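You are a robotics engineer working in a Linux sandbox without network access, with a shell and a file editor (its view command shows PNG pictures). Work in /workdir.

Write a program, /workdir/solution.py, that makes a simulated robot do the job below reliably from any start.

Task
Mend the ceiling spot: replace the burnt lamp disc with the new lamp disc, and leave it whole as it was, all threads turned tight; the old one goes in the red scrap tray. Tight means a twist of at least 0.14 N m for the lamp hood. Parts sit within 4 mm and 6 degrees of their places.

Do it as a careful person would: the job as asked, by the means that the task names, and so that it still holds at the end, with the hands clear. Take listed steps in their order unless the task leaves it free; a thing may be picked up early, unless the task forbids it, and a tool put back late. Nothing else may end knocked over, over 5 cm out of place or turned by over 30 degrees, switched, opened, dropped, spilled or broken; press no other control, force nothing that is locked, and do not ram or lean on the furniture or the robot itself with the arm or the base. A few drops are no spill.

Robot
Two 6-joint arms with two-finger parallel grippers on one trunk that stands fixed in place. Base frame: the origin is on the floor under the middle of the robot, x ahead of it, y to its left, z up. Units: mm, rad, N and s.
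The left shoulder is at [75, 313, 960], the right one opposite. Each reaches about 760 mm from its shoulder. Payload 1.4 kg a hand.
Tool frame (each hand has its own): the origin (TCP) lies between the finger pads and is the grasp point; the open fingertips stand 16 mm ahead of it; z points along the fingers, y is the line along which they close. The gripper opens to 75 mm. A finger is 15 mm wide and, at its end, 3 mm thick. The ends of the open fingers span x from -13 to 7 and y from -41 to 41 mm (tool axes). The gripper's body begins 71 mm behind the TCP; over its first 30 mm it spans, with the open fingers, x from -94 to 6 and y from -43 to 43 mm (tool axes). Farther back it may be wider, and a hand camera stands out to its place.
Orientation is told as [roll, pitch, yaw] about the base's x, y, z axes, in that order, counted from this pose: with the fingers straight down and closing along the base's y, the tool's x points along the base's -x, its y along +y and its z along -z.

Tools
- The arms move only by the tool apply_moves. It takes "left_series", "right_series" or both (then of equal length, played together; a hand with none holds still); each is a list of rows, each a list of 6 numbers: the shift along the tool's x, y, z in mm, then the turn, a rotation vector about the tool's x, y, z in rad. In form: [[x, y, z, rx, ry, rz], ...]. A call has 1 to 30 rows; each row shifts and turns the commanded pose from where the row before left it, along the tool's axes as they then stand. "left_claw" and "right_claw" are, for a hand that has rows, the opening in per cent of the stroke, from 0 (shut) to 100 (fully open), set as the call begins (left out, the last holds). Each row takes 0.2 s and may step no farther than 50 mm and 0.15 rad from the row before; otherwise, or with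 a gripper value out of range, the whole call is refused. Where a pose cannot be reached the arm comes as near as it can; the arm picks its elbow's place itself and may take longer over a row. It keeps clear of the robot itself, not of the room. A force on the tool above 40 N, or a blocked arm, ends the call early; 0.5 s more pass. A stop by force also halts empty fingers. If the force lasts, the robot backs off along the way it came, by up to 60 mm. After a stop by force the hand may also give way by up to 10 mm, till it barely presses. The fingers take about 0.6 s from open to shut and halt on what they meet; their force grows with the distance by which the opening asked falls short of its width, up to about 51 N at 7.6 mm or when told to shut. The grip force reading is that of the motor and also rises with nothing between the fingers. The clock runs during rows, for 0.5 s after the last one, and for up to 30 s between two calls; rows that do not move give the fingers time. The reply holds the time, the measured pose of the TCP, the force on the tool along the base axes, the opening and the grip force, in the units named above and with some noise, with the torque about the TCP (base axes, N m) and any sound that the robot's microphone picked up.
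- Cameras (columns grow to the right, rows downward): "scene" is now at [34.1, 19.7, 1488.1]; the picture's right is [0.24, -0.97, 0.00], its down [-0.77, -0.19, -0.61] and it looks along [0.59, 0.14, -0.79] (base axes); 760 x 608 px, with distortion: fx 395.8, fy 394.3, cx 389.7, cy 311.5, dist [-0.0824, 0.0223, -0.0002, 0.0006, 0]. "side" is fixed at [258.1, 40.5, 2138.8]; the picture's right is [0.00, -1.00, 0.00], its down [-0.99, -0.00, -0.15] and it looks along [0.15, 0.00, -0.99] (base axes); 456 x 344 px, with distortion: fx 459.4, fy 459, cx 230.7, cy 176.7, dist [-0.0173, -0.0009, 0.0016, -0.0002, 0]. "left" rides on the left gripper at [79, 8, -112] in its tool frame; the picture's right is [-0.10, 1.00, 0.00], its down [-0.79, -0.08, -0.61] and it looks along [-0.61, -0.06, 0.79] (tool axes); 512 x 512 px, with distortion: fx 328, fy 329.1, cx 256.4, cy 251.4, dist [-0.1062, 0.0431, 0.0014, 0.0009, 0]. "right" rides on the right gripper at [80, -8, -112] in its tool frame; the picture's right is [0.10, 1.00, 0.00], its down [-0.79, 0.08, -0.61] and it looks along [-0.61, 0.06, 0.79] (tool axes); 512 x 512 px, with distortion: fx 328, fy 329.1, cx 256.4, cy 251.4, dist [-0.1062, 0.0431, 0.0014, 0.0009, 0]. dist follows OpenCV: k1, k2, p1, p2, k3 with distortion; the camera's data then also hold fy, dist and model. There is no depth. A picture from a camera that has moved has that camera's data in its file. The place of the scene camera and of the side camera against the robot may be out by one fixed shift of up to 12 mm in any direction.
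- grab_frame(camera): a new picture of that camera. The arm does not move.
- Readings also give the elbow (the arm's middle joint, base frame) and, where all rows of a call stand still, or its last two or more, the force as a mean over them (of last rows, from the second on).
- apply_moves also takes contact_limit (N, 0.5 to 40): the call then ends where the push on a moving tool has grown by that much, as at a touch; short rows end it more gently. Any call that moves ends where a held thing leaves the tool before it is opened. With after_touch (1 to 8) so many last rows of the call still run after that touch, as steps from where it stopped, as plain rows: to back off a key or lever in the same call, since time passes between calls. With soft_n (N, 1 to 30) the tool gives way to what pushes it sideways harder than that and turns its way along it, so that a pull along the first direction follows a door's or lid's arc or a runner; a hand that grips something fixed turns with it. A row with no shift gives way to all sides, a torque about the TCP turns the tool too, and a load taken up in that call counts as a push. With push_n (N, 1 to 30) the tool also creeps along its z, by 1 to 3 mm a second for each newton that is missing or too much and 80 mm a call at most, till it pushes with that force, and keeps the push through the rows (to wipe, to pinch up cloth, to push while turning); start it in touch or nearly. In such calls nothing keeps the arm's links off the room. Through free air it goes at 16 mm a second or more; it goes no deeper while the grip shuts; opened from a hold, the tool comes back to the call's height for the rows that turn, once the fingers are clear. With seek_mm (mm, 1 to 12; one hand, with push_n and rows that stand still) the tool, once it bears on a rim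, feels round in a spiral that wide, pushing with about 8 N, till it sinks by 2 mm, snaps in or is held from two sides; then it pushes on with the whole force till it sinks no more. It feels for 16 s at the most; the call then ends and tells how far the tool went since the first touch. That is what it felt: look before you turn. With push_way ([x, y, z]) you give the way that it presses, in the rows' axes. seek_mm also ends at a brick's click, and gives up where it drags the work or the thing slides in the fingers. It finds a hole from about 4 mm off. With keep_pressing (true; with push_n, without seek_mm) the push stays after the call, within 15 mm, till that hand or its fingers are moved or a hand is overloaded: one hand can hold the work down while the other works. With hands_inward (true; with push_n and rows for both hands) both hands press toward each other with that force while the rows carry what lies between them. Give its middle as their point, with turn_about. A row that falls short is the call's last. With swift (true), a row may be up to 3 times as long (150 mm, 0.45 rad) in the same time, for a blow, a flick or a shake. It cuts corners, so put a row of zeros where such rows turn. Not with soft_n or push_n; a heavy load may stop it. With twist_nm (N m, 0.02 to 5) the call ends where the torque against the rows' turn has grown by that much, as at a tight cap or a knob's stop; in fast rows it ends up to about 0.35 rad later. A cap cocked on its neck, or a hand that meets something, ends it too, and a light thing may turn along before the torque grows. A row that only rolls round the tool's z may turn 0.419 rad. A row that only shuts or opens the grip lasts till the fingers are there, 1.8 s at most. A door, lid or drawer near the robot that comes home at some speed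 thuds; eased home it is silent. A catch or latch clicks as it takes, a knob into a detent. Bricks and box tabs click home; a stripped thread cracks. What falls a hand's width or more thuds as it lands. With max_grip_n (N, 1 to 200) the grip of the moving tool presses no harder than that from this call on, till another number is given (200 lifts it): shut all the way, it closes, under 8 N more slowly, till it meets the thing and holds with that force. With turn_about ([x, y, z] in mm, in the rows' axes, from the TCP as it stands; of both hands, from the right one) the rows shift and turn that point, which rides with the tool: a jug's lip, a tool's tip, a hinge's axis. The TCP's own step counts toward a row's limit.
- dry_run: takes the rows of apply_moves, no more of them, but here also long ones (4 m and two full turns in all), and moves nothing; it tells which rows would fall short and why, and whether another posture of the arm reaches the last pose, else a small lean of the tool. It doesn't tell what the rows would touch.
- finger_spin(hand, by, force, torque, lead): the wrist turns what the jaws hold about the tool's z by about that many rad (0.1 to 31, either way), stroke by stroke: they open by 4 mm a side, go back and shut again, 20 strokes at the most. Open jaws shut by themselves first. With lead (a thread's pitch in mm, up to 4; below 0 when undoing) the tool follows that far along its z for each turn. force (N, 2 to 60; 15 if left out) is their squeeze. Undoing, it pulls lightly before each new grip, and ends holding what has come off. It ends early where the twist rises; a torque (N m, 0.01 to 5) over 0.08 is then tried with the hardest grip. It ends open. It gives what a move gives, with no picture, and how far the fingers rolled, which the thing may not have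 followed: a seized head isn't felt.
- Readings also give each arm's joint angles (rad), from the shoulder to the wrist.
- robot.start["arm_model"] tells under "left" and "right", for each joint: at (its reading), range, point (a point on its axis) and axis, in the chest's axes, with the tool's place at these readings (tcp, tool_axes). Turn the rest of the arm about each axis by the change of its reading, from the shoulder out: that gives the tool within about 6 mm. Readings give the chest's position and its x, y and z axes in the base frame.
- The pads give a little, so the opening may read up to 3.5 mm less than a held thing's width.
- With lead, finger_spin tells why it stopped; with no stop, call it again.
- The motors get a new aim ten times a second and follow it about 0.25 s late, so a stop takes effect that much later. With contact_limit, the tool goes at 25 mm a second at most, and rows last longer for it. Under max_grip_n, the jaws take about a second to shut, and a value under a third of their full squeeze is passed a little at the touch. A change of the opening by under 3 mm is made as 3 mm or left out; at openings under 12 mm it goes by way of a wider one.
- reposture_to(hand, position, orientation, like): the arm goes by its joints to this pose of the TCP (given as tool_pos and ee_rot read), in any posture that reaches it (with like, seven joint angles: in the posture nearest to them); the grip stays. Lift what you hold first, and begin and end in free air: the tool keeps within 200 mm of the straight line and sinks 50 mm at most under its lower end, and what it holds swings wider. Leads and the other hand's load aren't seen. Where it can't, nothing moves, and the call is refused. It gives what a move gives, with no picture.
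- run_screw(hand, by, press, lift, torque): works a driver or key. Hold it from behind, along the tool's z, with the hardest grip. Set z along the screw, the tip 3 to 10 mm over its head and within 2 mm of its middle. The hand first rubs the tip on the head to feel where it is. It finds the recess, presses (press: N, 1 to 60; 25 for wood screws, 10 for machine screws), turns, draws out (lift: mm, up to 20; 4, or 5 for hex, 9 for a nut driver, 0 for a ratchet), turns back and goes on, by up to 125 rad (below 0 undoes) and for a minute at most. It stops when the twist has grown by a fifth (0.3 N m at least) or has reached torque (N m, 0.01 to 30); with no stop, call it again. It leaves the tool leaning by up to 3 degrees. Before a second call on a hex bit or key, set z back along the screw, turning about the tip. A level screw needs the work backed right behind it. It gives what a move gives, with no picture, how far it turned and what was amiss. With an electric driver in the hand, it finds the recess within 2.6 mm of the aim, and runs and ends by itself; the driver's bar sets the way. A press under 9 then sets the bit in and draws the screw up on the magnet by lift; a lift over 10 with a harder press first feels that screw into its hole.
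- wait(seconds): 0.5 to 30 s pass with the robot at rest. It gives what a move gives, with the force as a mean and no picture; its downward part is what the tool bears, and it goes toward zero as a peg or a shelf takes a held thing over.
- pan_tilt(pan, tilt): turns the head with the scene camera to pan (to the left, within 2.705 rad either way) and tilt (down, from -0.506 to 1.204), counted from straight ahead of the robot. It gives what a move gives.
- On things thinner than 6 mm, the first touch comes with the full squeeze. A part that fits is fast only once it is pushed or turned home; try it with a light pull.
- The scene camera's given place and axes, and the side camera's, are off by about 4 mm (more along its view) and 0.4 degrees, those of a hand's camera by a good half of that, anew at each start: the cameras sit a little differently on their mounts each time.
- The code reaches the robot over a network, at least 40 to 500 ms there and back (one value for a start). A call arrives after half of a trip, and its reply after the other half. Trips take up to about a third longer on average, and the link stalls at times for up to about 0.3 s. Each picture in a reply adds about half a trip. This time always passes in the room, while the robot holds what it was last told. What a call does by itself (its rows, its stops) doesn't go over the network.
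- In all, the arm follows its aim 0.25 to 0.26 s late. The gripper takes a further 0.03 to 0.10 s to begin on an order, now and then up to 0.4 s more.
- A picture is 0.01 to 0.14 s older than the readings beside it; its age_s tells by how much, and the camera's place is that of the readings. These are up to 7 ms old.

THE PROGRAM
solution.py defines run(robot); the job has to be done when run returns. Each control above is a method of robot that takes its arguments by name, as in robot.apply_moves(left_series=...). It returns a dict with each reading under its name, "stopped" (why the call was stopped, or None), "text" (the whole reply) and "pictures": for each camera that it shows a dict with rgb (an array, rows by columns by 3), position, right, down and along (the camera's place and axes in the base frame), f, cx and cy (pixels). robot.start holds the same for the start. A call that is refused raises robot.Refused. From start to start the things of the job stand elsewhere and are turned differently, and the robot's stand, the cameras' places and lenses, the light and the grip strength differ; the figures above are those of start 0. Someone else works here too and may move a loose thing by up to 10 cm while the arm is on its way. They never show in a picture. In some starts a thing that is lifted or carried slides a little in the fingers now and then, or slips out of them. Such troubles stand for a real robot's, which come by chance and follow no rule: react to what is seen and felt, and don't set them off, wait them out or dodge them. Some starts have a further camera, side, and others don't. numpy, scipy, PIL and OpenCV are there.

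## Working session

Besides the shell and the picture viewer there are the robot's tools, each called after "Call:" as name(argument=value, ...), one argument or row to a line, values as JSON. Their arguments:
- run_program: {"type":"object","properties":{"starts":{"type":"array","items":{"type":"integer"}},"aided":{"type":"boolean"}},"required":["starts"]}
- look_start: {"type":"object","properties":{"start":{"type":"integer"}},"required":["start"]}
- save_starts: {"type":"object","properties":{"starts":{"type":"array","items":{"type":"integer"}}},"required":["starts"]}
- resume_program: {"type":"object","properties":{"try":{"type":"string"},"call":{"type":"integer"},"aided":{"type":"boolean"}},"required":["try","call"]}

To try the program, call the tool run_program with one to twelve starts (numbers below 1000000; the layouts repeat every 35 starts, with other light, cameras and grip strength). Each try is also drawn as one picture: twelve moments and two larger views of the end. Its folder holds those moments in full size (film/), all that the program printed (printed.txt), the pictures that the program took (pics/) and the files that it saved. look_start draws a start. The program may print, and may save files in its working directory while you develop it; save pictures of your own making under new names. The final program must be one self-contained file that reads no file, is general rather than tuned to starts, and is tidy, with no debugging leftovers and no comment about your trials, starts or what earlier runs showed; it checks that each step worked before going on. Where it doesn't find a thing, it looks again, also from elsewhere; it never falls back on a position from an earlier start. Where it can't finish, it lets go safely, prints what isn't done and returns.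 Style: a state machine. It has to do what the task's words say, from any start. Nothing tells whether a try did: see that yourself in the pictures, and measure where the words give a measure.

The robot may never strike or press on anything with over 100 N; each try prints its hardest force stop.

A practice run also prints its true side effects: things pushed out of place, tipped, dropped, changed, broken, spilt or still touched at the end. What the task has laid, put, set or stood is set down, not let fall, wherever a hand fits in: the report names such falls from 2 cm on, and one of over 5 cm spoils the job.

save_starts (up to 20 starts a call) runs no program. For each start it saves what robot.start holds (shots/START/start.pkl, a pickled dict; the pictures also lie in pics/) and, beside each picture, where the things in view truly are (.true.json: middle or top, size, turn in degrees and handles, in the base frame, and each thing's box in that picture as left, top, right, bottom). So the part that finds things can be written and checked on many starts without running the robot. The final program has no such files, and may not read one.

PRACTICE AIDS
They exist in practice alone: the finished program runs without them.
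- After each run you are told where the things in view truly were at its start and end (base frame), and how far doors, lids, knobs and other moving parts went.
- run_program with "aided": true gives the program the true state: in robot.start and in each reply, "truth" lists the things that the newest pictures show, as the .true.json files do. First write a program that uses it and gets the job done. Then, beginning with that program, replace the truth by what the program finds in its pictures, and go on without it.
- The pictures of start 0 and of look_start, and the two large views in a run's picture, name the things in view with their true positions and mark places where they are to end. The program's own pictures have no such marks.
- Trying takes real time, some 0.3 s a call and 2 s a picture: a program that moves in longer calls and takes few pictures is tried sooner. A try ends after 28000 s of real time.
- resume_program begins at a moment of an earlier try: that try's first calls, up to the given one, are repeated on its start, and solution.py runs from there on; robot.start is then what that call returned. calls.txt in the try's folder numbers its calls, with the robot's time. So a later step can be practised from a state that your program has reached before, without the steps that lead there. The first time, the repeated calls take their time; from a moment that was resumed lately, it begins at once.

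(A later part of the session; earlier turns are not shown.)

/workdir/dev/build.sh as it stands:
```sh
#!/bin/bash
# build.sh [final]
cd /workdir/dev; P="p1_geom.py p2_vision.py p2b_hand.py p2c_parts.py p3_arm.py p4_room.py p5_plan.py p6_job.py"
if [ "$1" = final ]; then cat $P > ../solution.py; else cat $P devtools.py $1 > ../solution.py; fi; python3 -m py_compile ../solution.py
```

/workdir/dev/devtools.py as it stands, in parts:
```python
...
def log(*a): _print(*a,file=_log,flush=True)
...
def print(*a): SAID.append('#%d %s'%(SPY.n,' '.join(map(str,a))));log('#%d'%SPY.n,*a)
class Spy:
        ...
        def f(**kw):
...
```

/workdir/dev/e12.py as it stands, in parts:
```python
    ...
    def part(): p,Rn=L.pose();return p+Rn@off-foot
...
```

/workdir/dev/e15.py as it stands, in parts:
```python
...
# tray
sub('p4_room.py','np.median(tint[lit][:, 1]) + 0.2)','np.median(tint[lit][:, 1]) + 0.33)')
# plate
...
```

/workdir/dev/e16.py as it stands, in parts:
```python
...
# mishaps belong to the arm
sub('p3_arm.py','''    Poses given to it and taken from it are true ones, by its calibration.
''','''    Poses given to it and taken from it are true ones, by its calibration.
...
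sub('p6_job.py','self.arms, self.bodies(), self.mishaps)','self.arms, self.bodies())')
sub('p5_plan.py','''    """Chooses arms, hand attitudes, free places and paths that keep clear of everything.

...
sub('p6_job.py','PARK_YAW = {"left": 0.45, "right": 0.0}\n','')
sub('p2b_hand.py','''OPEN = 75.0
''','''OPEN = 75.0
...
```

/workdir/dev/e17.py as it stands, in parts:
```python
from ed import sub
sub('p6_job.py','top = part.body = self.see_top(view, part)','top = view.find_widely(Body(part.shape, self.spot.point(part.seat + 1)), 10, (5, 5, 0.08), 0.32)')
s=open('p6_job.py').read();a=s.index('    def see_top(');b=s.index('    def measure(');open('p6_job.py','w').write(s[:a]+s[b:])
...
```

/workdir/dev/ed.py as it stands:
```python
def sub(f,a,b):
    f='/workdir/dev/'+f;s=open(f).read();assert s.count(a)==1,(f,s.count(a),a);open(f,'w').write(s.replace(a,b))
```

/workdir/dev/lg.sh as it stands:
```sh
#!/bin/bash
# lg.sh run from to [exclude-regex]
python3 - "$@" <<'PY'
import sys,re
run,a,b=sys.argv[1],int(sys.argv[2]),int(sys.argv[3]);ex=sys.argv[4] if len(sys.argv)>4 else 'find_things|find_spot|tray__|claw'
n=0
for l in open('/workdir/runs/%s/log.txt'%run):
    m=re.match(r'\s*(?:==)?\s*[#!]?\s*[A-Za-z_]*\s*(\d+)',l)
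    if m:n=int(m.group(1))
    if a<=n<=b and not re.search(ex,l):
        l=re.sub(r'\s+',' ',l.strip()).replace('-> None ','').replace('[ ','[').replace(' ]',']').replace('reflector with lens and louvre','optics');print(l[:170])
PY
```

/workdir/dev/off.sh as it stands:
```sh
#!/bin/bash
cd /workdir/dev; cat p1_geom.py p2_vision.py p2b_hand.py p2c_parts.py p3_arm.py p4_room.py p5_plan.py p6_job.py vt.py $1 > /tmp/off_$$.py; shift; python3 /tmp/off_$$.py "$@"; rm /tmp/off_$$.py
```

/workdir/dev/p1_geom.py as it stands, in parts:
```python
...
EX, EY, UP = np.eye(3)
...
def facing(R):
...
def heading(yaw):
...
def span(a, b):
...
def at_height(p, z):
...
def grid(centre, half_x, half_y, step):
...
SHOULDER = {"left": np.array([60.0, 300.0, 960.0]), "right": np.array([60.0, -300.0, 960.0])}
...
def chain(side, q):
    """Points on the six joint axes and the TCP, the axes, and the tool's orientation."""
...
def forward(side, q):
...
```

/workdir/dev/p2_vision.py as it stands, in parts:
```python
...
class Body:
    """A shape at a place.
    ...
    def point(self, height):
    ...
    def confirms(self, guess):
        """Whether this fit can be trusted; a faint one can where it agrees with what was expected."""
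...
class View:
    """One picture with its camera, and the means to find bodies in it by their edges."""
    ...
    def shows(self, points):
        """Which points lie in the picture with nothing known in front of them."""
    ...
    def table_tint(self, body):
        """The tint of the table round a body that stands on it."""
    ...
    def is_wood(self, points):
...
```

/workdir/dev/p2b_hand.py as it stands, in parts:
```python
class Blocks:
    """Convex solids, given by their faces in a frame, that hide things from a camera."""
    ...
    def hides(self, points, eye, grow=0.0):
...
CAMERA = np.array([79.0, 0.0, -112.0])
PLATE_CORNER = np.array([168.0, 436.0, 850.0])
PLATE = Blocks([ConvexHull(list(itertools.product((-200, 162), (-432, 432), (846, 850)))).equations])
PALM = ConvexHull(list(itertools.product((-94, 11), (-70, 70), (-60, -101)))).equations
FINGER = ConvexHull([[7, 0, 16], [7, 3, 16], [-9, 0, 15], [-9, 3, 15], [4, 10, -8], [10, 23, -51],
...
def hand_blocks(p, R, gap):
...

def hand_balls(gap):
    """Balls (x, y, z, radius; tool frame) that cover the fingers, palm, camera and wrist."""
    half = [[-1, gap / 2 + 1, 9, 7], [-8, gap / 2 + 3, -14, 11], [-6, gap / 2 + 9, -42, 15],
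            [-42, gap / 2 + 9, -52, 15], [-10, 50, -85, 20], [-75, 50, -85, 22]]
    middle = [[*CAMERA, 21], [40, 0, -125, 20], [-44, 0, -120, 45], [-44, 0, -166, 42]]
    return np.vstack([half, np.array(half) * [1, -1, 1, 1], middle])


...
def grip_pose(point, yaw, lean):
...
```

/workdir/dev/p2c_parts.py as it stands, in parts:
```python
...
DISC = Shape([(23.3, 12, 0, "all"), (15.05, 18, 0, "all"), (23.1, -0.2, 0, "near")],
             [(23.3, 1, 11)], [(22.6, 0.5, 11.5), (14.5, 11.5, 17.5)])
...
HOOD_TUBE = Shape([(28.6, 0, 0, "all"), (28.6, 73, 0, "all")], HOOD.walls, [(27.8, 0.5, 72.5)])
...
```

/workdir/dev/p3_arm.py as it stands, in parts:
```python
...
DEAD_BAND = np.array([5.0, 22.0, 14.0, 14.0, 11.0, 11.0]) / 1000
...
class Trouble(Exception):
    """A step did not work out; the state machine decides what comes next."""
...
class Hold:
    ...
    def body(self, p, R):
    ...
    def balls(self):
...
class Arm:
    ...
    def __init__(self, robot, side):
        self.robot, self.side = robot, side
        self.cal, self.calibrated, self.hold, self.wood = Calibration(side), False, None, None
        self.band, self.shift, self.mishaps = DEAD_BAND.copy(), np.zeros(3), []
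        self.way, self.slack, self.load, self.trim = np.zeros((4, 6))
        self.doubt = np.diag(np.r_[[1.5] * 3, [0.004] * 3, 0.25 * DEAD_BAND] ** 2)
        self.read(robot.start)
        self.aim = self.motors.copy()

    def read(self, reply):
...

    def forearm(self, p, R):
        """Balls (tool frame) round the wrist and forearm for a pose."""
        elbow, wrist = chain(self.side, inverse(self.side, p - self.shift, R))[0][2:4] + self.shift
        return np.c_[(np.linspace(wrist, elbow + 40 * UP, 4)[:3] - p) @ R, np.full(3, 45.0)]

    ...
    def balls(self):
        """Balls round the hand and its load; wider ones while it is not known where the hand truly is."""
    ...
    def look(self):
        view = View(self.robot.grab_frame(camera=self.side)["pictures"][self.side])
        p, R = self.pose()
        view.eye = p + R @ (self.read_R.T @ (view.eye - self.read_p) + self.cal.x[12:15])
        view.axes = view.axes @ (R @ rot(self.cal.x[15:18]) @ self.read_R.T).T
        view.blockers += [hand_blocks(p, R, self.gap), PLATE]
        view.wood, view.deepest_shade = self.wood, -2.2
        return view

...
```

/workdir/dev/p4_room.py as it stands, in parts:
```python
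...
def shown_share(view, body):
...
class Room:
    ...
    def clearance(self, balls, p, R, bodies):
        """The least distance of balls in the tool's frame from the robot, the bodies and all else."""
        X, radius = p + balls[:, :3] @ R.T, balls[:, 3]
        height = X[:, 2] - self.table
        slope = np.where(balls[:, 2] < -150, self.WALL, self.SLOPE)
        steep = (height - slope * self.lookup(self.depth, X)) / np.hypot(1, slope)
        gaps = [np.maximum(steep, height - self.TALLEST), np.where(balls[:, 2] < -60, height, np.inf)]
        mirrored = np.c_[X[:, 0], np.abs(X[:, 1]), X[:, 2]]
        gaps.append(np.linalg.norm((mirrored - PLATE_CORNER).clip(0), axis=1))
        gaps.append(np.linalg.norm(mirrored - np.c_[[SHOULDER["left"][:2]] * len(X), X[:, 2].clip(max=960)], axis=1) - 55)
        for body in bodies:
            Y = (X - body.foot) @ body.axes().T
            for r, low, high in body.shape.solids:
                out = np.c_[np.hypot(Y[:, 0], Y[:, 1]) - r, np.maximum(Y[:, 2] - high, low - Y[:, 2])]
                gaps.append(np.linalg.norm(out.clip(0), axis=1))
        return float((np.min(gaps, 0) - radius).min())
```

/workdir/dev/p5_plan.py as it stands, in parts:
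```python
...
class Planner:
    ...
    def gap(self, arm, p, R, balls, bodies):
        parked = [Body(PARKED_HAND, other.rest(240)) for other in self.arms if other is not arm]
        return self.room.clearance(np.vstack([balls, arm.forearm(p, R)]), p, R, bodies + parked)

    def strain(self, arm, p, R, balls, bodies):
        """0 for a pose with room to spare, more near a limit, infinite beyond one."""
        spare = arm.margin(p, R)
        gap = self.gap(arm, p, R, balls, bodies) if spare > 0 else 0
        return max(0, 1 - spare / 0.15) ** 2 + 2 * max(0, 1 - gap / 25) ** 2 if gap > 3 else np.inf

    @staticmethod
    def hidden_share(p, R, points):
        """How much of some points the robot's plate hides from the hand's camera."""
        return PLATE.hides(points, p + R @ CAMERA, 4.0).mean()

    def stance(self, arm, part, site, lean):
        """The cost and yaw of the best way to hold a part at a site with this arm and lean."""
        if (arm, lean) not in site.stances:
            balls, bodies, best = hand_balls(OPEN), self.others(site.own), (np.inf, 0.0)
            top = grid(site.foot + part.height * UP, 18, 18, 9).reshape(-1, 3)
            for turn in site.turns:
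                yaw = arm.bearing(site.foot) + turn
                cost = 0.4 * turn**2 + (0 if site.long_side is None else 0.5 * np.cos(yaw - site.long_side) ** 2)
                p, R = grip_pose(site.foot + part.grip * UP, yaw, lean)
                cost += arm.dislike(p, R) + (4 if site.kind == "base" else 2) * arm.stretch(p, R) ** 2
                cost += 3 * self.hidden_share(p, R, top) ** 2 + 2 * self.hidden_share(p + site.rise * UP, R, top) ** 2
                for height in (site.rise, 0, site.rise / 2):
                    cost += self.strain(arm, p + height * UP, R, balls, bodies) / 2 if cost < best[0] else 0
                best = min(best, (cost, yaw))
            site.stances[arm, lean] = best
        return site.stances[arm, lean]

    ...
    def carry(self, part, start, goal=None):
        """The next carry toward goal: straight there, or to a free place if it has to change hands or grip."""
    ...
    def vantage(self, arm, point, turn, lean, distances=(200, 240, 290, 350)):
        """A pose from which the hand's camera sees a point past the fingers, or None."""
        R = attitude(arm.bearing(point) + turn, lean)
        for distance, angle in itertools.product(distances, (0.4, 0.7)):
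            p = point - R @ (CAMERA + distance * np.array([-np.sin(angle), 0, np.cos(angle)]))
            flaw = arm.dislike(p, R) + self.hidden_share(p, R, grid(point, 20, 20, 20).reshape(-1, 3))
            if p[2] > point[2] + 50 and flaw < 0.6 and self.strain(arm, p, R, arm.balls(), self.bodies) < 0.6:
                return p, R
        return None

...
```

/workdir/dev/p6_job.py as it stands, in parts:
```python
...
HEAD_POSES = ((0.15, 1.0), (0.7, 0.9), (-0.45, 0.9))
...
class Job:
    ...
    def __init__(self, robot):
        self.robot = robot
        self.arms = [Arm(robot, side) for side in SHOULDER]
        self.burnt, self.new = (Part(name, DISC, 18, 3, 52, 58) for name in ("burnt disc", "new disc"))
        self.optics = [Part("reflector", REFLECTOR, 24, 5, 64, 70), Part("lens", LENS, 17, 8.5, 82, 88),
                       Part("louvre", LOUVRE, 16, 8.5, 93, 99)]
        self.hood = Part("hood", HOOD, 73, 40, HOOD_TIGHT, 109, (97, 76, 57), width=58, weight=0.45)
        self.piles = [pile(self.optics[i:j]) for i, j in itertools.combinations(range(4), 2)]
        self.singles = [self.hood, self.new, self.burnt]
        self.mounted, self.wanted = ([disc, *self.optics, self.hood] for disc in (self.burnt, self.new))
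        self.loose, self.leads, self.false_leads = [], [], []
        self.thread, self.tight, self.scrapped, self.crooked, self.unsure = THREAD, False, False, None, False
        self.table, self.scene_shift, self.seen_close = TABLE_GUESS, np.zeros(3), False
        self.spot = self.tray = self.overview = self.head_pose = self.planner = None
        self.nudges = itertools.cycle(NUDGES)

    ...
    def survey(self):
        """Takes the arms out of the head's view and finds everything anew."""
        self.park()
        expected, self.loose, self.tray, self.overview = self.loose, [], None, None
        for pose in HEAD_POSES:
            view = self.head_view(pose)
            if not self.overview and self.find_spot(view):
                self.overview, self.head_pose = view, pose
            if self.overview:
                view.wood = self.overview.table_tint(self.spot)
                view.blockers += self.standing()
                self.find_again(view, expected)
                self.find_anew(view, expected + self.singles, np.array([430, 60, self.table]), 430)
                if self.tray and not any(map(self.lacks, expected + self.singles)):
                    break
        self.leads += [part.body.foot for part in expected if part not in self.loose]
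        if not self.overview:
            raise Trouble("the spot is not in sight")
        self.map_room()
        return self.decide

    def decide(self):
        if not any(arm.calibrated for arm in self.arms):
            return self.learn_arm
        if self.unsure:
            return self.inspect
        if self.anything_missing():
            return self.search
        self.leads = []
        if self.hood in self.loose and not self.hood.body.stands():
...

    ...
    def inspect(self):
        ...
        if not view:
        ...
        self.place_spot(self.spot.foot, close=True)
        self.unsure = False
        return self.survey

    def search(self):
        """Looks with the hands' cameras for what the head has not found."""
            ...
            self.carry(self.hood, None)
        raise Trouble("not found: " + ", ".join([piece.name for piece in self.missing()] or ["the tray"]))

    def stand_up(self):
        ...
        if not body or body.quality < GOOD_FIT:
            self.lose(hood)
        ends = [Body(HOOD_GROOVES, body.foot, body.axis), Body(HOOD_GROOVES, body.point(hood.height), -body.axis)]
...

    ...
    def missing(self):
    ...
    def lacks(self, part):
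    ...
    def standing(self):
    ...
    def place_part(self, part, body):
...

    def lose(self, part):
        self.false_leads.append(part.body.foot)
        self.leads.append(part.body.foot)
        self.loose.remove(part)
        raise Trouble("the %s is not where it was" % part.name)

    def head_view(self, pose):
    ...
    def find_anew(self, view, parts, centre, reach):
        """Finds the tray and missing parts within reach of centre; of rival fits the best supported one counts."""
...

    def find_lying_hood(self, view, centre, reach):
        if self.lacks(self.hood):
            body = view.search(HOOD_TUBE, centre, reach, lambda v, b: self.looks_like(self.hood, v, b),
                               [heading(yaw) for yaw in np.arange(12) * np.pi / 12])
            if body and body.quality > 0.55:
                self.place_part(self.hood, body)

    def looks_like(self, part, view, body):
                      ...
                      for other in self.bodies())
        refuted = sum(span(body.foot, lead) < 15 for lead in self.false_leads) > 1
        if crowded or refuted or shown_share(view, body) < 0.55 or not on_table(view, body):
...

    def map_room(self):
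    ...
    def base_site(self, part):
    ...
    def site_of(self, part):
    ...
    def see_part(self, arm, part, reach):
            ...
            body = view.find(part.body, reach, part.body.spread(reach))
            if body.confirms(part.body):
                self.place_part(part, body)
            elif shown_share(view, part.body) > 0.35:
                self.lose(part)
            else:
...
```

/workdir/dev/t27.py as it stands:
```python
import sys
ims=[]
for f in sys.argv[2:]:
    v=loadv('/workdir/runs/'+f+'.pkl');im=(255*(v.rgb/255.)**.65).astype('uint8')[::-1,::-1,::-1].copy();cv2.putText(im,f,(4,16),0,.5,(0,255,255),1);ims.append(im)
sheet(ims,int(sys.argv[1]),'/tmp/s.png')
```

```bash
cd /workdir/dev; python3 - <<'E'
from ed import sub
sub('p2b_hand.py','''PLATE_CORNER = np.array([168.0, 436.0, 850.0])
PLATE = Blocks([ConvexHull(list(itertools.product((-200, 162), (-432, 432), (846, 850)))).equations])
''','''PLATE_CORNER = np.array([164.0, 432.0, 850.0])
PLATE = Blocks([ConvexHull(list(itertools.product(*zip((-200, -432, 846), PLATE_CORNER)))).equations])
''')
sub('p2b_hand.py','''def hand_balls(gap):''','''def plate_in(view):
    """The robot's plate, shifted to where its front edge shows against the table, or None."""
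    points = grid(PLATE_CORNER * [1, 0, 1] + view.eye * EY, 30, 200, 1)
    seen = view.shows(points)
    wood = (view.is_wood(points) & seen).sum(1) / np.maximum(seen.sum(1), 1)
    step = (wood[3:] - wood[:-3]) * (seen[:-3].sum(1) > 15) * (wood[:-3] < 0.15)
    return Blocks(PLATE.solids, (points[step.argmax() + 1, 0] - PLATE_CORNER) * EX) if step.max() > 0.65 else None


def hand_balls(gap):''')
sub('p4_room.py','''(mirrored - PLATE_CORNER).clip(0), axis=1))''','''(mirrored - PLATE_CORNER).clip(0), axis=1) - 4)''')
sub('p3_arm.py','''        view.blockers += [hand_blocks(p, R, self.gap), PLATE]
        view.wood, view.deepest_shade = self.wood, -2.2
        return view''','''        view.blockers, view.wood, view.deepest_shade = [hand_blocks(p, R, self.gap)], self.wood, -2.2
        self.plate = self.calibrated and plate_in(view) or self.plate
        view.blockers.append(self.plate)
        return view''')
sub('p3_arm.py','''        self.band, self.shift, self.mishaps = DEAD_BAND.copy(), np.zeros(3), []''','''        self.band, self.shift, self.mishaps, self.plate = DEAD_BAND.copy(), np.zeros(3), [], PLATE''')
sub('p3_arm.py','''    def forearm(self, p, R):''','''    def hidden_share(self, p, R, points):
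        """How much of some points the robot's plate may hide from the hand's camera."""
        return self.plate.hides(points, p + R @ CAMERA, 9.0).mean()

    def forearm(self, p, R):''')
sub('p5_plan.py','''    @staticmethod
    def hidden_share(p, R, points):
        """How much of some points the robot's plate hides from the hand's camera."""
        return PLATE.hides(points, p + R @ CAMERA, 4.0).mean()

''','')
sub('p5_plan.py','3 * self.hidden_share(p, R, top) ** 2 + 2 * self.hidden_share(','3 * arm.hidden_share(p, R, top) ** 2 + 2 * arm.hidden_share(')
sub('p5_plan.py','+ self.hidden_share(p, R, grid','+ arm.hidden_share(p, R, grid')
sub('p6_job.py','''            if body.confirms(part.body):
                self.place_part''','''            if body.confirms(part.body) and shown_share(view, body) > 0.3:
                self.place_part''')
sub('p6_job.py','''        raise Trouble("not found: "''','''        self.false_leads = []
        raise Trouble("not found: "''')
E
cat t41.py
```

```text
import json,warnings;warnings.simplefilter('ignore')
def loadp(fn):
    d=json.load(open(fn.replace('.png','.json')));d['rgb']=cv2.imread(fn)[...,::-1].copy();return View(d)
j=pickle.load(open('/workdir/runs/035_start11/job178.pkl','rb'))
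v=loadp('/workdir/runs/035_start11/pics/211_scene.png');v.eye+=j.scene_shift;v.blockers.append(PLATE);v.wood=v.table_tint(j.spot);j.overview=v;j.map_room()
P=j.planner;arm=j.arms[0];part=j.new
c=P.carry(part,j.site_of(part),j.base_site(part));print(c[:6])
tip=pad_tip(c.lean_from);R=attitude(c.yaw_from,c.lean_from);b=part.body
depth=b.highest()-part.grasp(b)[2];g=part.grasp(b)+(depth+HOVER+2)*UP-R@tip
print('from',arm.pose()[0],'goal',g,arm.margin(g,R),P.gap(arm,g,R,arm.balls(),P.bodies),arm.margin(*arm.pose()),P.gap(arm,*arm.pose(),arm.balls(),P.bodies))
for h in range(0,220,20):print(h,'%.2f %.1f'%(arm.margin(g+h*UP,R),P.gap(arm,g+h*UP,R,arm.balls(),P.bodies)),inverse('left',g+h*UP,R))

import time;t=time.time();print([w[0] for w in P.path(arm,g,R)],time.time()-t)
Planner.arches=staticmethod(lambda *a:[]);t=time.time();print([w[0] for w in P.path(arm,g,R)],time.time()-t)
```

```bash
cd /workdir/dev; cat > t46.py <<'E'
import json,warnings,time;warnings.simplefilter('ignore')
def loadp(fn):
    d=json.load(open(fn.replace('.png','.json')));d['rgb']=cv2.imread(fn)[...,::-1].copy();return View(d)
j=pickle.load(open('/workdir/runs/040_start46/job165.pkl','rb'))
v=loadp('/workdir/runs/040_start46/pics/'+sorted(f.split('/')[-1] for f in glob.glob('/workdir/runs/040_start46/pics/16*_scene.png'))[0]);v.eye+=j.scene_shift;v.blockers.append(PLATE);v.wood=v.table_tint(j.spot);j.overview=v
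for x,dx in ((218,0),(218,11),(209,0),(199,0),(199,-10),(229,20)):
    j.new.body=Body(DISC,[x,199,741]);j.map_room()
    for a in j.arms:a.plate=Blocks(PLATE.solids,dx*EX)
    t=time.time()
    try:c=j.planner.carry(j.new,j.site_of(j.new),j.base_site(j.new))
    except Trouble as e:print(x,dx,e);continue
    p,R=grip_pose(j.new.body.point(3),c.yaw_from,c.lean_from)
    print(x,dx,'%.2f'%c.cost,c.arm.side,np.array(c[2:6]),c.goal.kind,c.goal.foot,'cam',p+R@CAMERA,'hid',c.arm.hidden_share(p,R,grid(j.new.body.point(18),18,18,9).reshape(-1,3)),'%.1fs'%(time.time()-t))
E
./off.sh t46.py
```

```text
Traceback (most recent call last):
  File "/tmp/off_9223.py", line 1976, in <module>
    v=loadp('/workdir/runs/040_start46/pics/'+sorted(f.split('/')[-1] for f in glob.glob('/workdir/runs/040_start46/pics/16*_scene.png'))[0]);v.eye+=j.scene_shift;v.blockers.append(PLATE);v.wood=v.table_tint(j.spot);j.overview=v
                                              ~~~~~~~~~~~~~~~~~~~~~~~~~~~~~~~~~~~~~~~~~~~~~~~~~~~~~~~~~~~~~~~~~~~~~~~~~~~~~~~~~~~~~~~~~~~^^^
IndexError: list index out of range
```

```bash
cd /workdir/dev; ls ../runs/040_start46/pics/*scene.png | xargs -n1 basename | tr '\n' ' '; F=$(ls ../runs/040_start46/pics/*scene.png | sed -n 7p); sed -i "s#^v=loadp('/workdir/runs/040_start46/pics/'+sorted.*)\[0\]);#v=loadp('$F');#" t46.py; ./off.sh t46.py
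```

```text
000_scene.png 005_scene.png 031_scene.png 110_scene.png 132_scene.png 154_scene.png 197_scene.png 226_scene.png 234_scene.png 239_scene.png 287_scene.png 289_scene.png 291_scene.png 314_scene.png 319_scene.png 347_scene.png 352_scene.png 360_scene.png 365_scene.png 218 0 1.79 left [-0.2  -0.57 -0.2  -0.65] base [327.1   97.53 792.82] cam [171.9  228.47 885.18] hid 0.0 0.2s
218 11 2.25 left [-0.2  -0.77 -0.2  -0.65] base [327.1   97.53 792.82] cam [178.68 237.04 885.18] hid 0.2 0.3s
209 0 2.81 left [-0.2  -0.6  -0.2  -0.65] base [327.1   97.53 792.82] cam [163.71 229.7  885.18] hid 0.4 0.4s
199 0 5.00 left [-0.35  0.17 -0.35 -0.85] table [424.   168.   740.82] cam [165.33 193.16 892.2 ] hid 0.4 0.9s
199 -10 4.44 left [-0.35  0.17 -0.35 -0.85] table [424.   168.   740.82] cam [165.33 193.16 892.2 ] hid 0.0 0.8s
229 20 1.76 left [-0.2  -0.74 -0.2  -0.65] base [327.1   97.53 792.82] cam [188.55 235.84 885.18] hid 0.0 0.2s
```

```bash
cd /workdir/dev; ./lg.sh 040_start46 276 330 'tray__|claw|search \d|measure' | head -70; ./off.sh t27.py 3 040_start46/v278 040_start46/v287 040_start46/v298 040_start46/v301 040_start46/v315 040_start46/v323
```

```text
find 276 find_spot r22 B[328.8 96.9 740.4] ax[-0.2 -0.1] q0.67 e48 d [0.2 -0. -0.4]
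find 276 find_again r10 B[340. -22.6 740.9] ax[-0. -0.1] q0.95 e49 d [0.1 -0.1 0.1]
place_part 276 (hood B[340. -22.6 740.9] ax[-0. -0.1] q0.95 e49) -> None
== inspect 276 t=538
find 278 see_base r22 B[329.5 98.5 741.1] ax[-0. 0.1] q0.78 e57 d [0.7 1.5 0.3]
== survey 278 t=543
find 281 find_spot r22 B[331.7 96.8 740.9] ax[0.3 -0.3] q0.61 e40 d [2.2 -1.7 0.1]
find 281 find_again r10 B[337.8 -21. 740.7] ax[-0. -0.1] q0.95 e48 d [-2.2 1.7 -0.1]
place_part 281 (hood B[337.8 -21. 740.7] ax[-0. -0.1] q0.95 e48) -> None
== take_off 281 t=554
carry 281 (louvr base[329. 98. 834.] None) -> (0.49 left 0.26 -0.44 0.26 -0.85 table[292. 216. 741.])
find 283 see_base r22 B[329.6 99.2 741.5] ax[0. 0.] q0.85 e45 d [0.1 0.7 0.7]
find 283 see_part r22 B[334.8 97.7 840.2] ax[-23.4 4.9] q0.72 e59 d [-0.2 0.8 0.6]
find 285 see_base r8 B[328.7 97.9 741.4] ax[0. 0.] q0.81 e51 d [-0.9 -1.3 0.6]
find 285 see_part r8 B[333.2 96.5 840.] ax[-25. 4.] q0.70 e61 d [-1.6 -1.2 -0.2]
glide 286 approach z108.8 miss r-2.4 t0.4 z-2.1
find 287 see_base r8 B[328.7 97.8 741.4] ax[0. 0.] q0.83 e62 d [0. -0.1 0.6]
find 287 see_part r8 B[333.6 96.2 839.6] ax[-24.8 4.1] q0.67 e58 d [0.4 -0.3 -0.4]
glide 289 approach z108.5 miss r-3.1 t0.5 z-0.4
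find 290 see_base r8 B[328.6 97.6 741.5] ax[0. 0.] q0.84 e62 d [-0.1 -0.2 0.7]
find 290 see_part r8 B[333.6 96. 839.8] ax[-24. 4.2] q0.64 e51 d [0. -0.2 0.1]
glide 292 approach z108.9 miss r-2.2 t0.1 z-2.3
find 293 see_base r8 B[328.3 98.3 741.2] ax[0. -0.1] q0.83 e56 d [-0.3 0.7 0.4]
find 293 see_part r8 B[333.7 96.5 839.4] ax[-23.5 4.8] q0.64 e52 d [0. 0.4 -0.4]
T 295 reflector 318 95 816 y-71 t0 | frosted lens 317 95 830 y-72 t0 | louvre 320 94 845 y9 t14
find 295 see_base r5 B[328.4 97.8 741.7] ax[-0.1 0.] q0.83 e56 d [0.1 -0.5 0.9]
find 295 see_part r5 B[331.1 96.5 840.8] ax[-23.4 3.4] q0.55 e28 d [-2.6 0. 1.4]
T 298 louvre 321 95 859 y9 t1
find 298 see_hold r10 B[331.5 97.5 852.3] ax[1.2 1.2] q0.59 e34 d [1.8 -0.7 -1.6]
see_hold 298 -> [2.93 0.14 22.33] [-22.02 1.34 -97.54] gap 45.1
find 298 pick r8 B[328.5 98.1 741.2] ax[0.2 -1.5] q0.71 e107 d [0.1 0.3 -3.6]
T 301 louvre 277 215 765 y-14 t0
find 301 see_hold r10 B[286.7 216.3 757.2] ax[1.5 -0.7] q0.82 e76 d [0.2 0.2 0.4]
see_hold 301 -> [2.78 0.28 22.15] [-22.05 1.38 -97.53] gap 45.1
glide 303 touch_down z-1.6 miss r-2.6 t0.3 z1.4
place_part 303 (louvr B[288.2 218. 739.8] ax[0.8 -0.3] q0.00 e0) -> None
== survey 305 t=590
T 308 louvre 279 218 748 y-13 t0
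find 308 find_spot r22 B[326.6 98.2 740.7] ax[0. -0.5] q0.69 e51 d [-1.8 0.4 -0.2]
find 308 find_again r10 B[339.5 -21.4 741.] ax[-0. -0.] q0.95 e49 d [1.7 -0.4 0.2]
place_part 308 (hood B[339.5 -21.4 741.] ax[-0. -0.] q0.95 e49) -> None
find 308 find_again r10 B[290.4 220.7 741.] ax[0. 0.] q0.97 e34 d [2.1 2.8 0.2]
place_part 308 (louvr B[290.4 220.7 741.] ax[0. 0.] q0.97 e34) -> None
== inspect 308 t=596
find 310 see_base r22 B[328.8 98.3 741.4] ax[-0.1 0.1] q0.76 e54 d [0.3 0.5 0.6]
== survey 310 t=601
find 313 find_spot r22 B[328.5 97.9 740.6] ax[0. -0.5] q0.65 e45 d [-0.3 -0.4 -0.2]
find 313 find_again r10 B[340. -21. 740.9] ax[-0. -0.1] q0.94 e48 d [0.4 0.4 0.1]
place_part 313 (hood B[340. -21. 740.9] ax[-0. -0.1] q0.94 e48) -> None
find 313 find_again r10 B[290.8 221.3 740.9] ax[0. 0.] q0.95 e33 d [0.4 0.6 0.]
place_part 313 (louvr B[290.8 221.3 740.9] ax[0. 0.] q0.95 e33) -> None
== put_on 313 t=610
carry 313 (louvr table[291. 221. 741.] base[329. 98. 834.]) -> (0.17 left 0.26 -0.73 0.26 -0.44 base[329. 98. 834.])
T 315 louvre 230 268 748 y-13 t0
find 315 see_part r22 B[262.8 224.7 740.3] ax[-0. -0.] q0.28 e-24 d [-28. 3.4 -0.6]
#315 Trouble in put_on: the louvre is not where it was
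== recover 315 t=616
== put_aside 318 t=623
== survey 318 t=623
find 321 find_spot r22 B[328.8 98.4 740.6] ax[0. -0.4] q0.67 e49 d [0. 0.1 -0.2]
find 321 find_again r10 B[339.9 -21. 740.9] ax[0. -0.1] q0.95 e49 d [-0. 0. 0.1]
place_part 321 (hood B[339.9 -21. 740.9] ax[0. -0.1] q0.95 e49) -> None
== inspect 321 t=628
find 323 see_base r22 B[328.5 97.8 741.4] ax[-0.1 0.1] q0.79 e58 d [-0.3 -0.6 0.6]
== survey 323 t=633
find 326 find_spot r22 B[328.8 98.3 740.6] ax[0. -0.5] q0.67 e48 d [0.2 0.5 -0.2]
find 326 find_again r10 B[339.7 -21.5 740.9] ax[0. -0.1] q0.95 e48 d [-0.2 -0.5 0.1]
place_part 326 (hood B[339.7 -21.5 740.9] ax[0. -0.1] q0.95 e48) -> None
small_things 326 () -> ([108. -528. 740.82] [112. 628. 740.82] [152. 584. 740.82] [240. 632. 740.82] [240. 272. 740.82] [344. 652. 740.82] [756. -312. 740.82] [876. 144. 
! 327 apply_moves ["left hand out of reach, approached as far as the arm can: row 10 (row 10: the arm would meet the robot's body; short by 9.0 mm and 0.0 rad)"]
```

View /tmp/s.png

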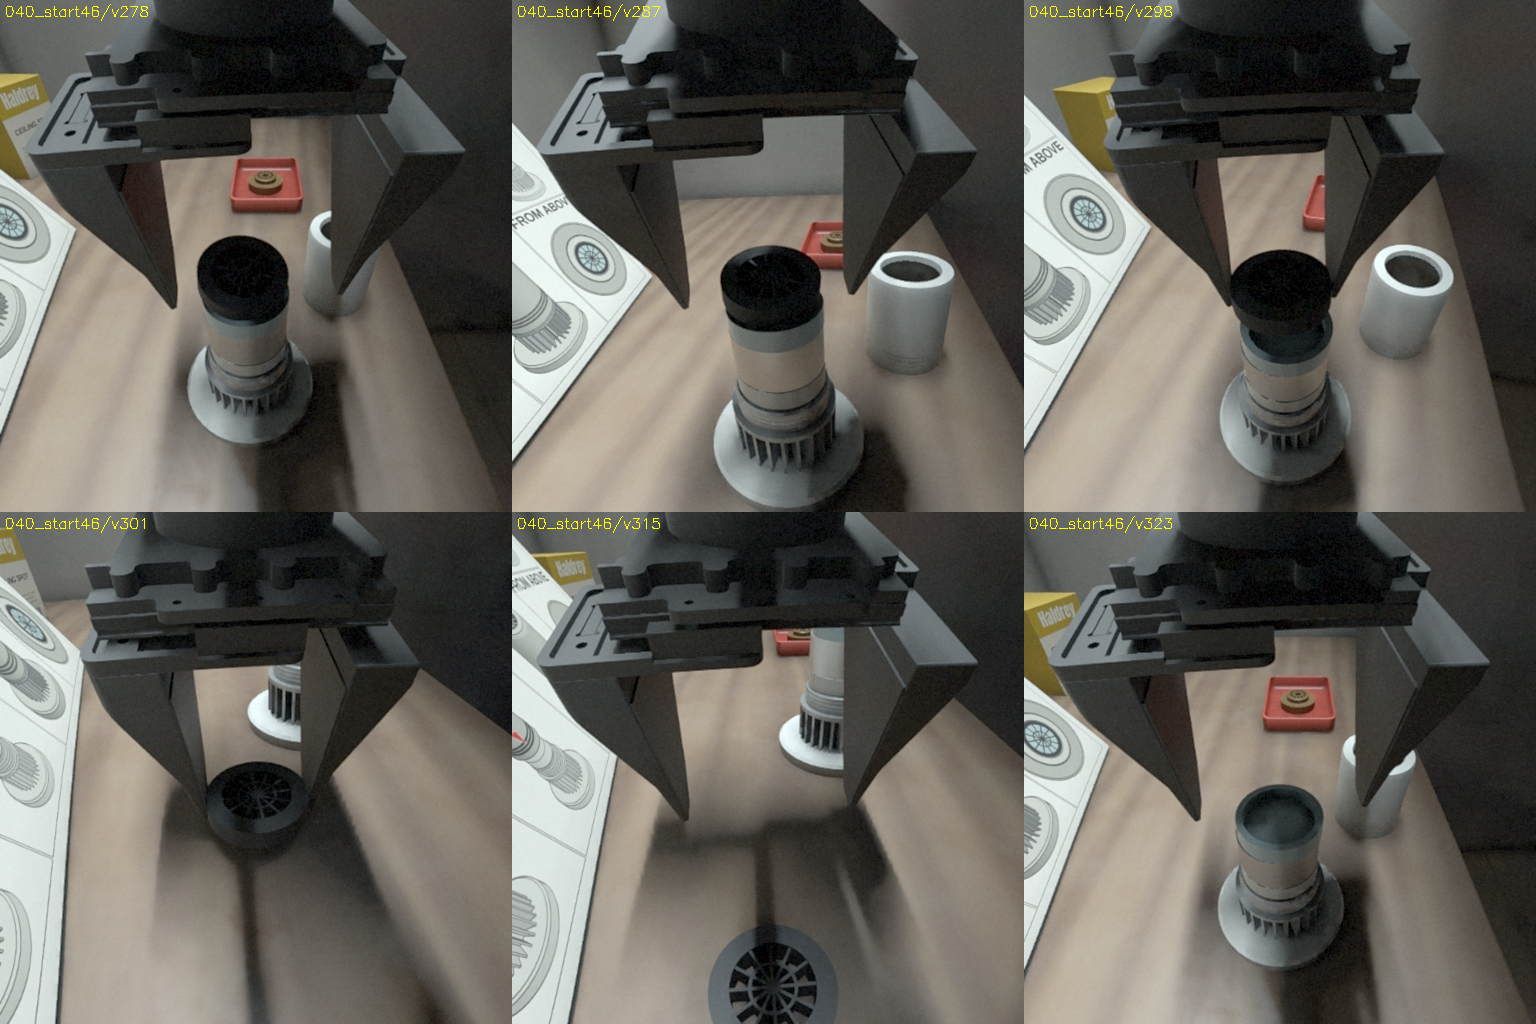

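```bash
cd /workdir/dev; cat > t47.py <<'E'
import re
for run in sorted(glob.glob('/workdir/runs/03[2-9]_*')+glob.glob('/workdir/runs/04*_*')):
    try:t=open(run+'/log.txt').read();S=pickle.load(open(run+'/sends.pkl','rb'))
    except:continue
    for m in re.finditer(r"! (\d+) apply_moves.*?row (\d+) \(row \d+: ([^;]*); short by ([\d.]+)",t):
        s=[s for s in S if s['n']==int(m[1])]
        if not s:continue
        s=s[0];p,R=forward(s['side'],s['m1']);pts=chain(s['side'],s['m1'])[0]
        print(run[-11:],m[1],s['side'][0],m[3][-14:],m[4],'tcp',p.round(),'cam',(p+R@CAMERA).round(),'wr',pts[3].round(),'yaw %.2f'%facing(R),'q',s['m1'],s['by'][2:])
E
./off.sh t47.py
```

```text
032_start10 186 l  the other arm 3.0 tcp [ 332. -235.  867.] cam [ 261. -119.  885.] wr [ 257. -109. 1063.] yaw -1.03 q [-1.12  0.82  1.3   0.2  -0.09 -0.05] ['travel', 'lay_in_tray']
032_start10 188 l  the other arm 25.0 tcp [ 331. -232.  865.] cam [ 259. -117.  885.] wr [ 257. -110. 1062.] yaw -1.02 q [-1.12  0.83  1.29  0.21 -0.1  -0.05] ['rise', 'lift_clear']
032_start10 190 l  the other arm 24.0 tcp [ 332. -232.  866.] cam [ 260. -117.  885.] wr [ 257. -109. 1063.] yaw -1.01 q [-1.12  0.82  1.3   0.21 -0.1  -0.05] ['rise', 'lift_clear']
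032_start10 192 l  the other arm 26.0 tcp [ 332. -232.  865.] cam [ 260. -117.  885.] wr [ 257. -109. 1063.] yaw -1.01 q [-1.12  0.82  1.3   0.21 -0.1  -0.05] ['rise', 'lift_clear']
032_start10 194 l  the other arm 26.0 tcp [ 332. -232.  865.] cam [ 260. -117.  885.] wr [ 257. -109. 1063.] yaw -1.01 q [-1.12  0.82  1.3   0.21 -0.1  -0.05] ['rise', 'lift_clear']
032_start10 196 l  the other arm 25.0 tcp [ 332. -232.  865.] cam [ 260. -117.  885.] wr [ 257. -109. 1062.] yaw -1.01 q [-1.12  0.82  1.3   0.21 -0.1  -0.05] ['rise', 'lift_clear']
032_start10 198 l  the other arm 24.0 tcp [ 332. -232.  865.] cam [ 260. -117.  885.] wr [ 257. -109. 1063.] yaw -1.02 q [-1.12  0.82  1.3   0.21 -0.1  -0.05] ['rise', 'lift_clear']
032_start10 200 l  the other arm 26.0 tcp [ 332. -232.  865.] cam [ 260. -117.  885.] wr [ 257. -109. 1062.] yaw -1.02 q [-1.12  0.82  1.3   0.21 -0.1  -0.05] ['rise', 'lift_clear']
032_start11 262 l e robot's body 10.0 tcp [172. 446. 875.] cam [198. 353. 973.] wr [ 164.  455. 1120.] yaw 1.83 q [ 0.98 -0.26  2.45  0.84 -0.13 -0.85] ['travel', 'look_at']
032_start11 335 l e robot's body 6.0 tcp [170. 443. 878.] cam [196. 351. 975.] wr [ 164.  454. 1122.] yaw 1.83 q [ 0.98 -0.27  2.45  0.86 -0.13 -0.85] ['travel', 'look_at']
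032_start11 357 l e robot's body 11.0 tcp [174. 445. 876.] cam [200. 352. 973.] wr [ 168.  455. 1121.] yaw 1.83 q [ 0.96 -0.25  2.44  0.85 -0.14 -0.86] ['travel', 'look_at']
035_start10 161 l e robot's body 17.0 tcp [232. 106. 766.] cam [202. 219. 837.] wr [ 205.  150. 1005.] yaw -1.31 q [-0.8   0.2   2.61 -0.04  0.19  0.48] ['g', 'approach']
040_start46 269 l e robot's body 4.0 tcp [206. 109. 873.] cam [144. 187. 968.] wr [ 207.  113. 1118.] yaw -0.88 q [-0.91 -0.04  2.29  0.71  0.01 -0.03] ['travel', 'look_at']
040_start46 327 l e robot's body 9.0 tcp [168. 235. 912.] cam [  89.  181. 1009.] wr [ 180.  242. 1157.] yaw 0.57 q [-0.45 -0.55  2.47  1.15 -0.15 -1.01] ['travel', 'look_at']
```

```bash
cd /workdir/dev; python3 - <<'E'
from ed import sub
sub('p4_room.py','''        mirrored = np.c_[X[:, 0], np.abs(X[:, 1]), X[:, 2]]
        gaps.append(np.linalg.norm((mirrored - PLATE_CORNER).clip(0), axis=1) - 4)
        gaps.append(np.linalg.norm(mirrored - np.c_[[SHOULDER["left"][:2]] * len(X), X[:, 2].clip(max=960)], axis=1) - 55)
''','')
sub('p4_room.py','from the robot, the bodies and all else','from the bodies and all else on the table')
sub('p3_arm.py','''    def forearm(self, p, R):''','''    def clearance(self, balls, p, R):
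        """The least distance of balls in the tool's frame from the robot's plate and shoulders."""
        X = p + balls[:, :3] @ R.T - self.plate.p
        X[:, 1] = np.abs(X[:, 1])
        plate = np.linalg.norm((X - PLATE_CORNER).clip(0), axis=1) - 4
        shoulder = np.linalg.norm((X - SHOULDER["left"]).clip((-np.inf, -np.inf, 0)), axis=1) - 60
        return float((np.minimum(plate, shoulder) - balls[:, 3]).min())

    def forearm(self, p, R):''')
sub('p5_plan.py','''        return self.room.clearance(np.vstack([balls, arm.forearm(p, R)]), p, R, bodies + parked)''',
'''        balls = np.vstack([balls, arm.forearm(p, R)])
        return min(self.room.clearance(balls, p, R, bodies + parked), arm.clearance(balls, p, R))''')
sub('p6_job.py','''    def lose(self, part):
        self.false_leads.append(part.body.foot)
        self.leads.append(part.body.foot)
        self.loose.remove(part)
''','''    def lose(self, part, view):
        """Notes that a part is not at its place, and looks for it round about."""
        foot = at_height(part.body.foot, self.table)
        self.false_leads.append((part, foot))
        self.leads.append(foot)
        self.loose.remove(part)
        if view:
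            self.find_near(view, foot)
''')
sub('p6_job.py','''            self.lose(hood)''','''            self.lose(hood, view)''')
sub('p6_job.py','''                self.lose(part)''','''                self.lose(part, view)''')
sub('p6_job.py','''                    view.blockers += self.standing()
                    self.find_anew(view, self.piles + self.singles, at_height(place, self.table), 170)
                    self.find_lying_hood(view, at_height(place, self.table), 110)
                    self.map_room()
''','''                    self.find_near(view, at_height(place, self.table))
''')
sub('p6_job.py','''    def find_lying_hood(self, view, centre, reach):
        if self.lacks(self.hood):
            body = view.search(HOOD_TUBE, centre, reach, lambda v, b: self.looks_like(self.hood, v, b),
                               [heading(yaw) for yaw in np.arange(12) * np.pi / 12])
            if body and body.quality > 0.55:
                self.place_part(self.hood, body)
''','''    def find_near(self, view, centre):
        """Finds what is missing in a picture of a hand's camera; the hood may also lie on its side."""
        view.blockers += self.standing()
        self.find_anew(view, self.piles + self.singles, centre, 170)
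        if self.lacks(self.hood):
            body = view.search(HOOD_TUBE, centre, 110, lambda v, b: self.looks_like(self.hood, v, b),
                               [heading(yaw) for yaw in np.arange(12) * np.pi / 12])
            if body and body.quality > 0.55:
                self.place_part(self.hood, body)
        self.map_room()
''')
sub('p6_job.py','''sum(span(body.foot, lead) < 15 for lead in self.false_leads) > 1''','''sum(lost is part and span(body.foot, foot) < 15 for lost, foot in self.false_leads) > 1''')
sub('p6_job.py','''        for pose in HEAD_POSES:
            view = self.head_view(pose)''','''        sought = expected + [part for part, _ in self.false_leads] + self.singles
        for pose in HEAD_POSES:
            view = self.head_view(pose)''')
sub('p6_job.py','''self.find_anew(view, expected + self.singles, np''','''self.find_anew(view, sought, np''')
sub('p6_job.py','''map(self.lacks, expected + self.singles)''','''map(self.lacks, sought)''')
sub('p6_job.py','''        if self.unsure:
            return self.inspect''','''        if self.unsure or self.missing() and self.mounted != self.inspected:
            return self.inspect''')
sub('p6_job.py','''        self.unsure = False
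''','''        self.unsure, self.inspected = False, self.mounted
''')
sub('p6_job.py','''        self.loose, self.leads, self.false_leads = [], [], []
''','''        self.loose, self.leads, self.false_leads, self.inspected = [], [], [], self.mounted
''')
E
./off.sh t46.py; grep -n "false_leads\|inspected" p6_job.py
```

```text
218 0 1.79 left [-0.2  -0.57 -0.2  -0.65] base [327.1   97.53 792.82] cam [171.9  228.47 885.18] hid 0.0 0.2s
218 11 4.19 left [-0.35  0.23 -0.35 -0.85] table [424.   168.   740.82] cam [184.74 191.17 892.2 ] hid 0.0 0.7s
209 0 2.81 left [-0.2  -0.6  -0.2  -0.65] base [327.1   97.53 792.82] cam [163.71 229.7  885.18] hid 0.4 0.4s
199 0 5.00 left [-0.35  0.17 -0.35 -0.85] table [424.   168.   740.82] cam [165.33 193.16 892.2 ] hid 0.4 0.8s
199 -10 4.33 left [-0.2   0.77 -0.2  -0.65] base [327.1   97.53 792.82] cam [159.79 160.85 885.18] hid 0.0 0.8s
229 20 3.28 left [-0.2  -0.74 -0.2  -0.65] base [327.1   97.53 792.82] cam [188.55 235.84 885.18] hid 0.0 0.6s
30:        self.loose, self.leads, self.false_leads, self.inspected = [], [], [], self.mounted
52:        sought = expected + [part for part, _ in self.false_leads] + self.singles
73:        if self.unsure or self.missing() and self.mounted != self.inspected:
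113:        self.unsure, self.inspected = False, self.mounted
133:        self.false_leads = []
321:        self.false_leads.append((part, foot))
392:        refuted = sum(lost is part and span(body.foot, foot) < 15 for lost, foot in self.false_leads) > 1
```

```bash
cd /workdir/dev; ./build.sh; tail -3 ../solution.py | cut -c1-100; grep -n "^MOST_TROUBLES" ../solution.py
```

```text
    print('end clock %.0f pics %d cpu %.0f'%(SPY.last['clock'],SPY.pics,time.process_time()-t))
    pickle.dump(SENDS,open('sends.pkl','wb'))
    for l in SAID if len(SAID)<7 else SAID[:3]+['... %d more'%(len(SAID)-6)]+SAID[-3:]:_print(l[-700
1192:MOST_TROUBLES = 16
2026:MOST_TROUBLES=8
```

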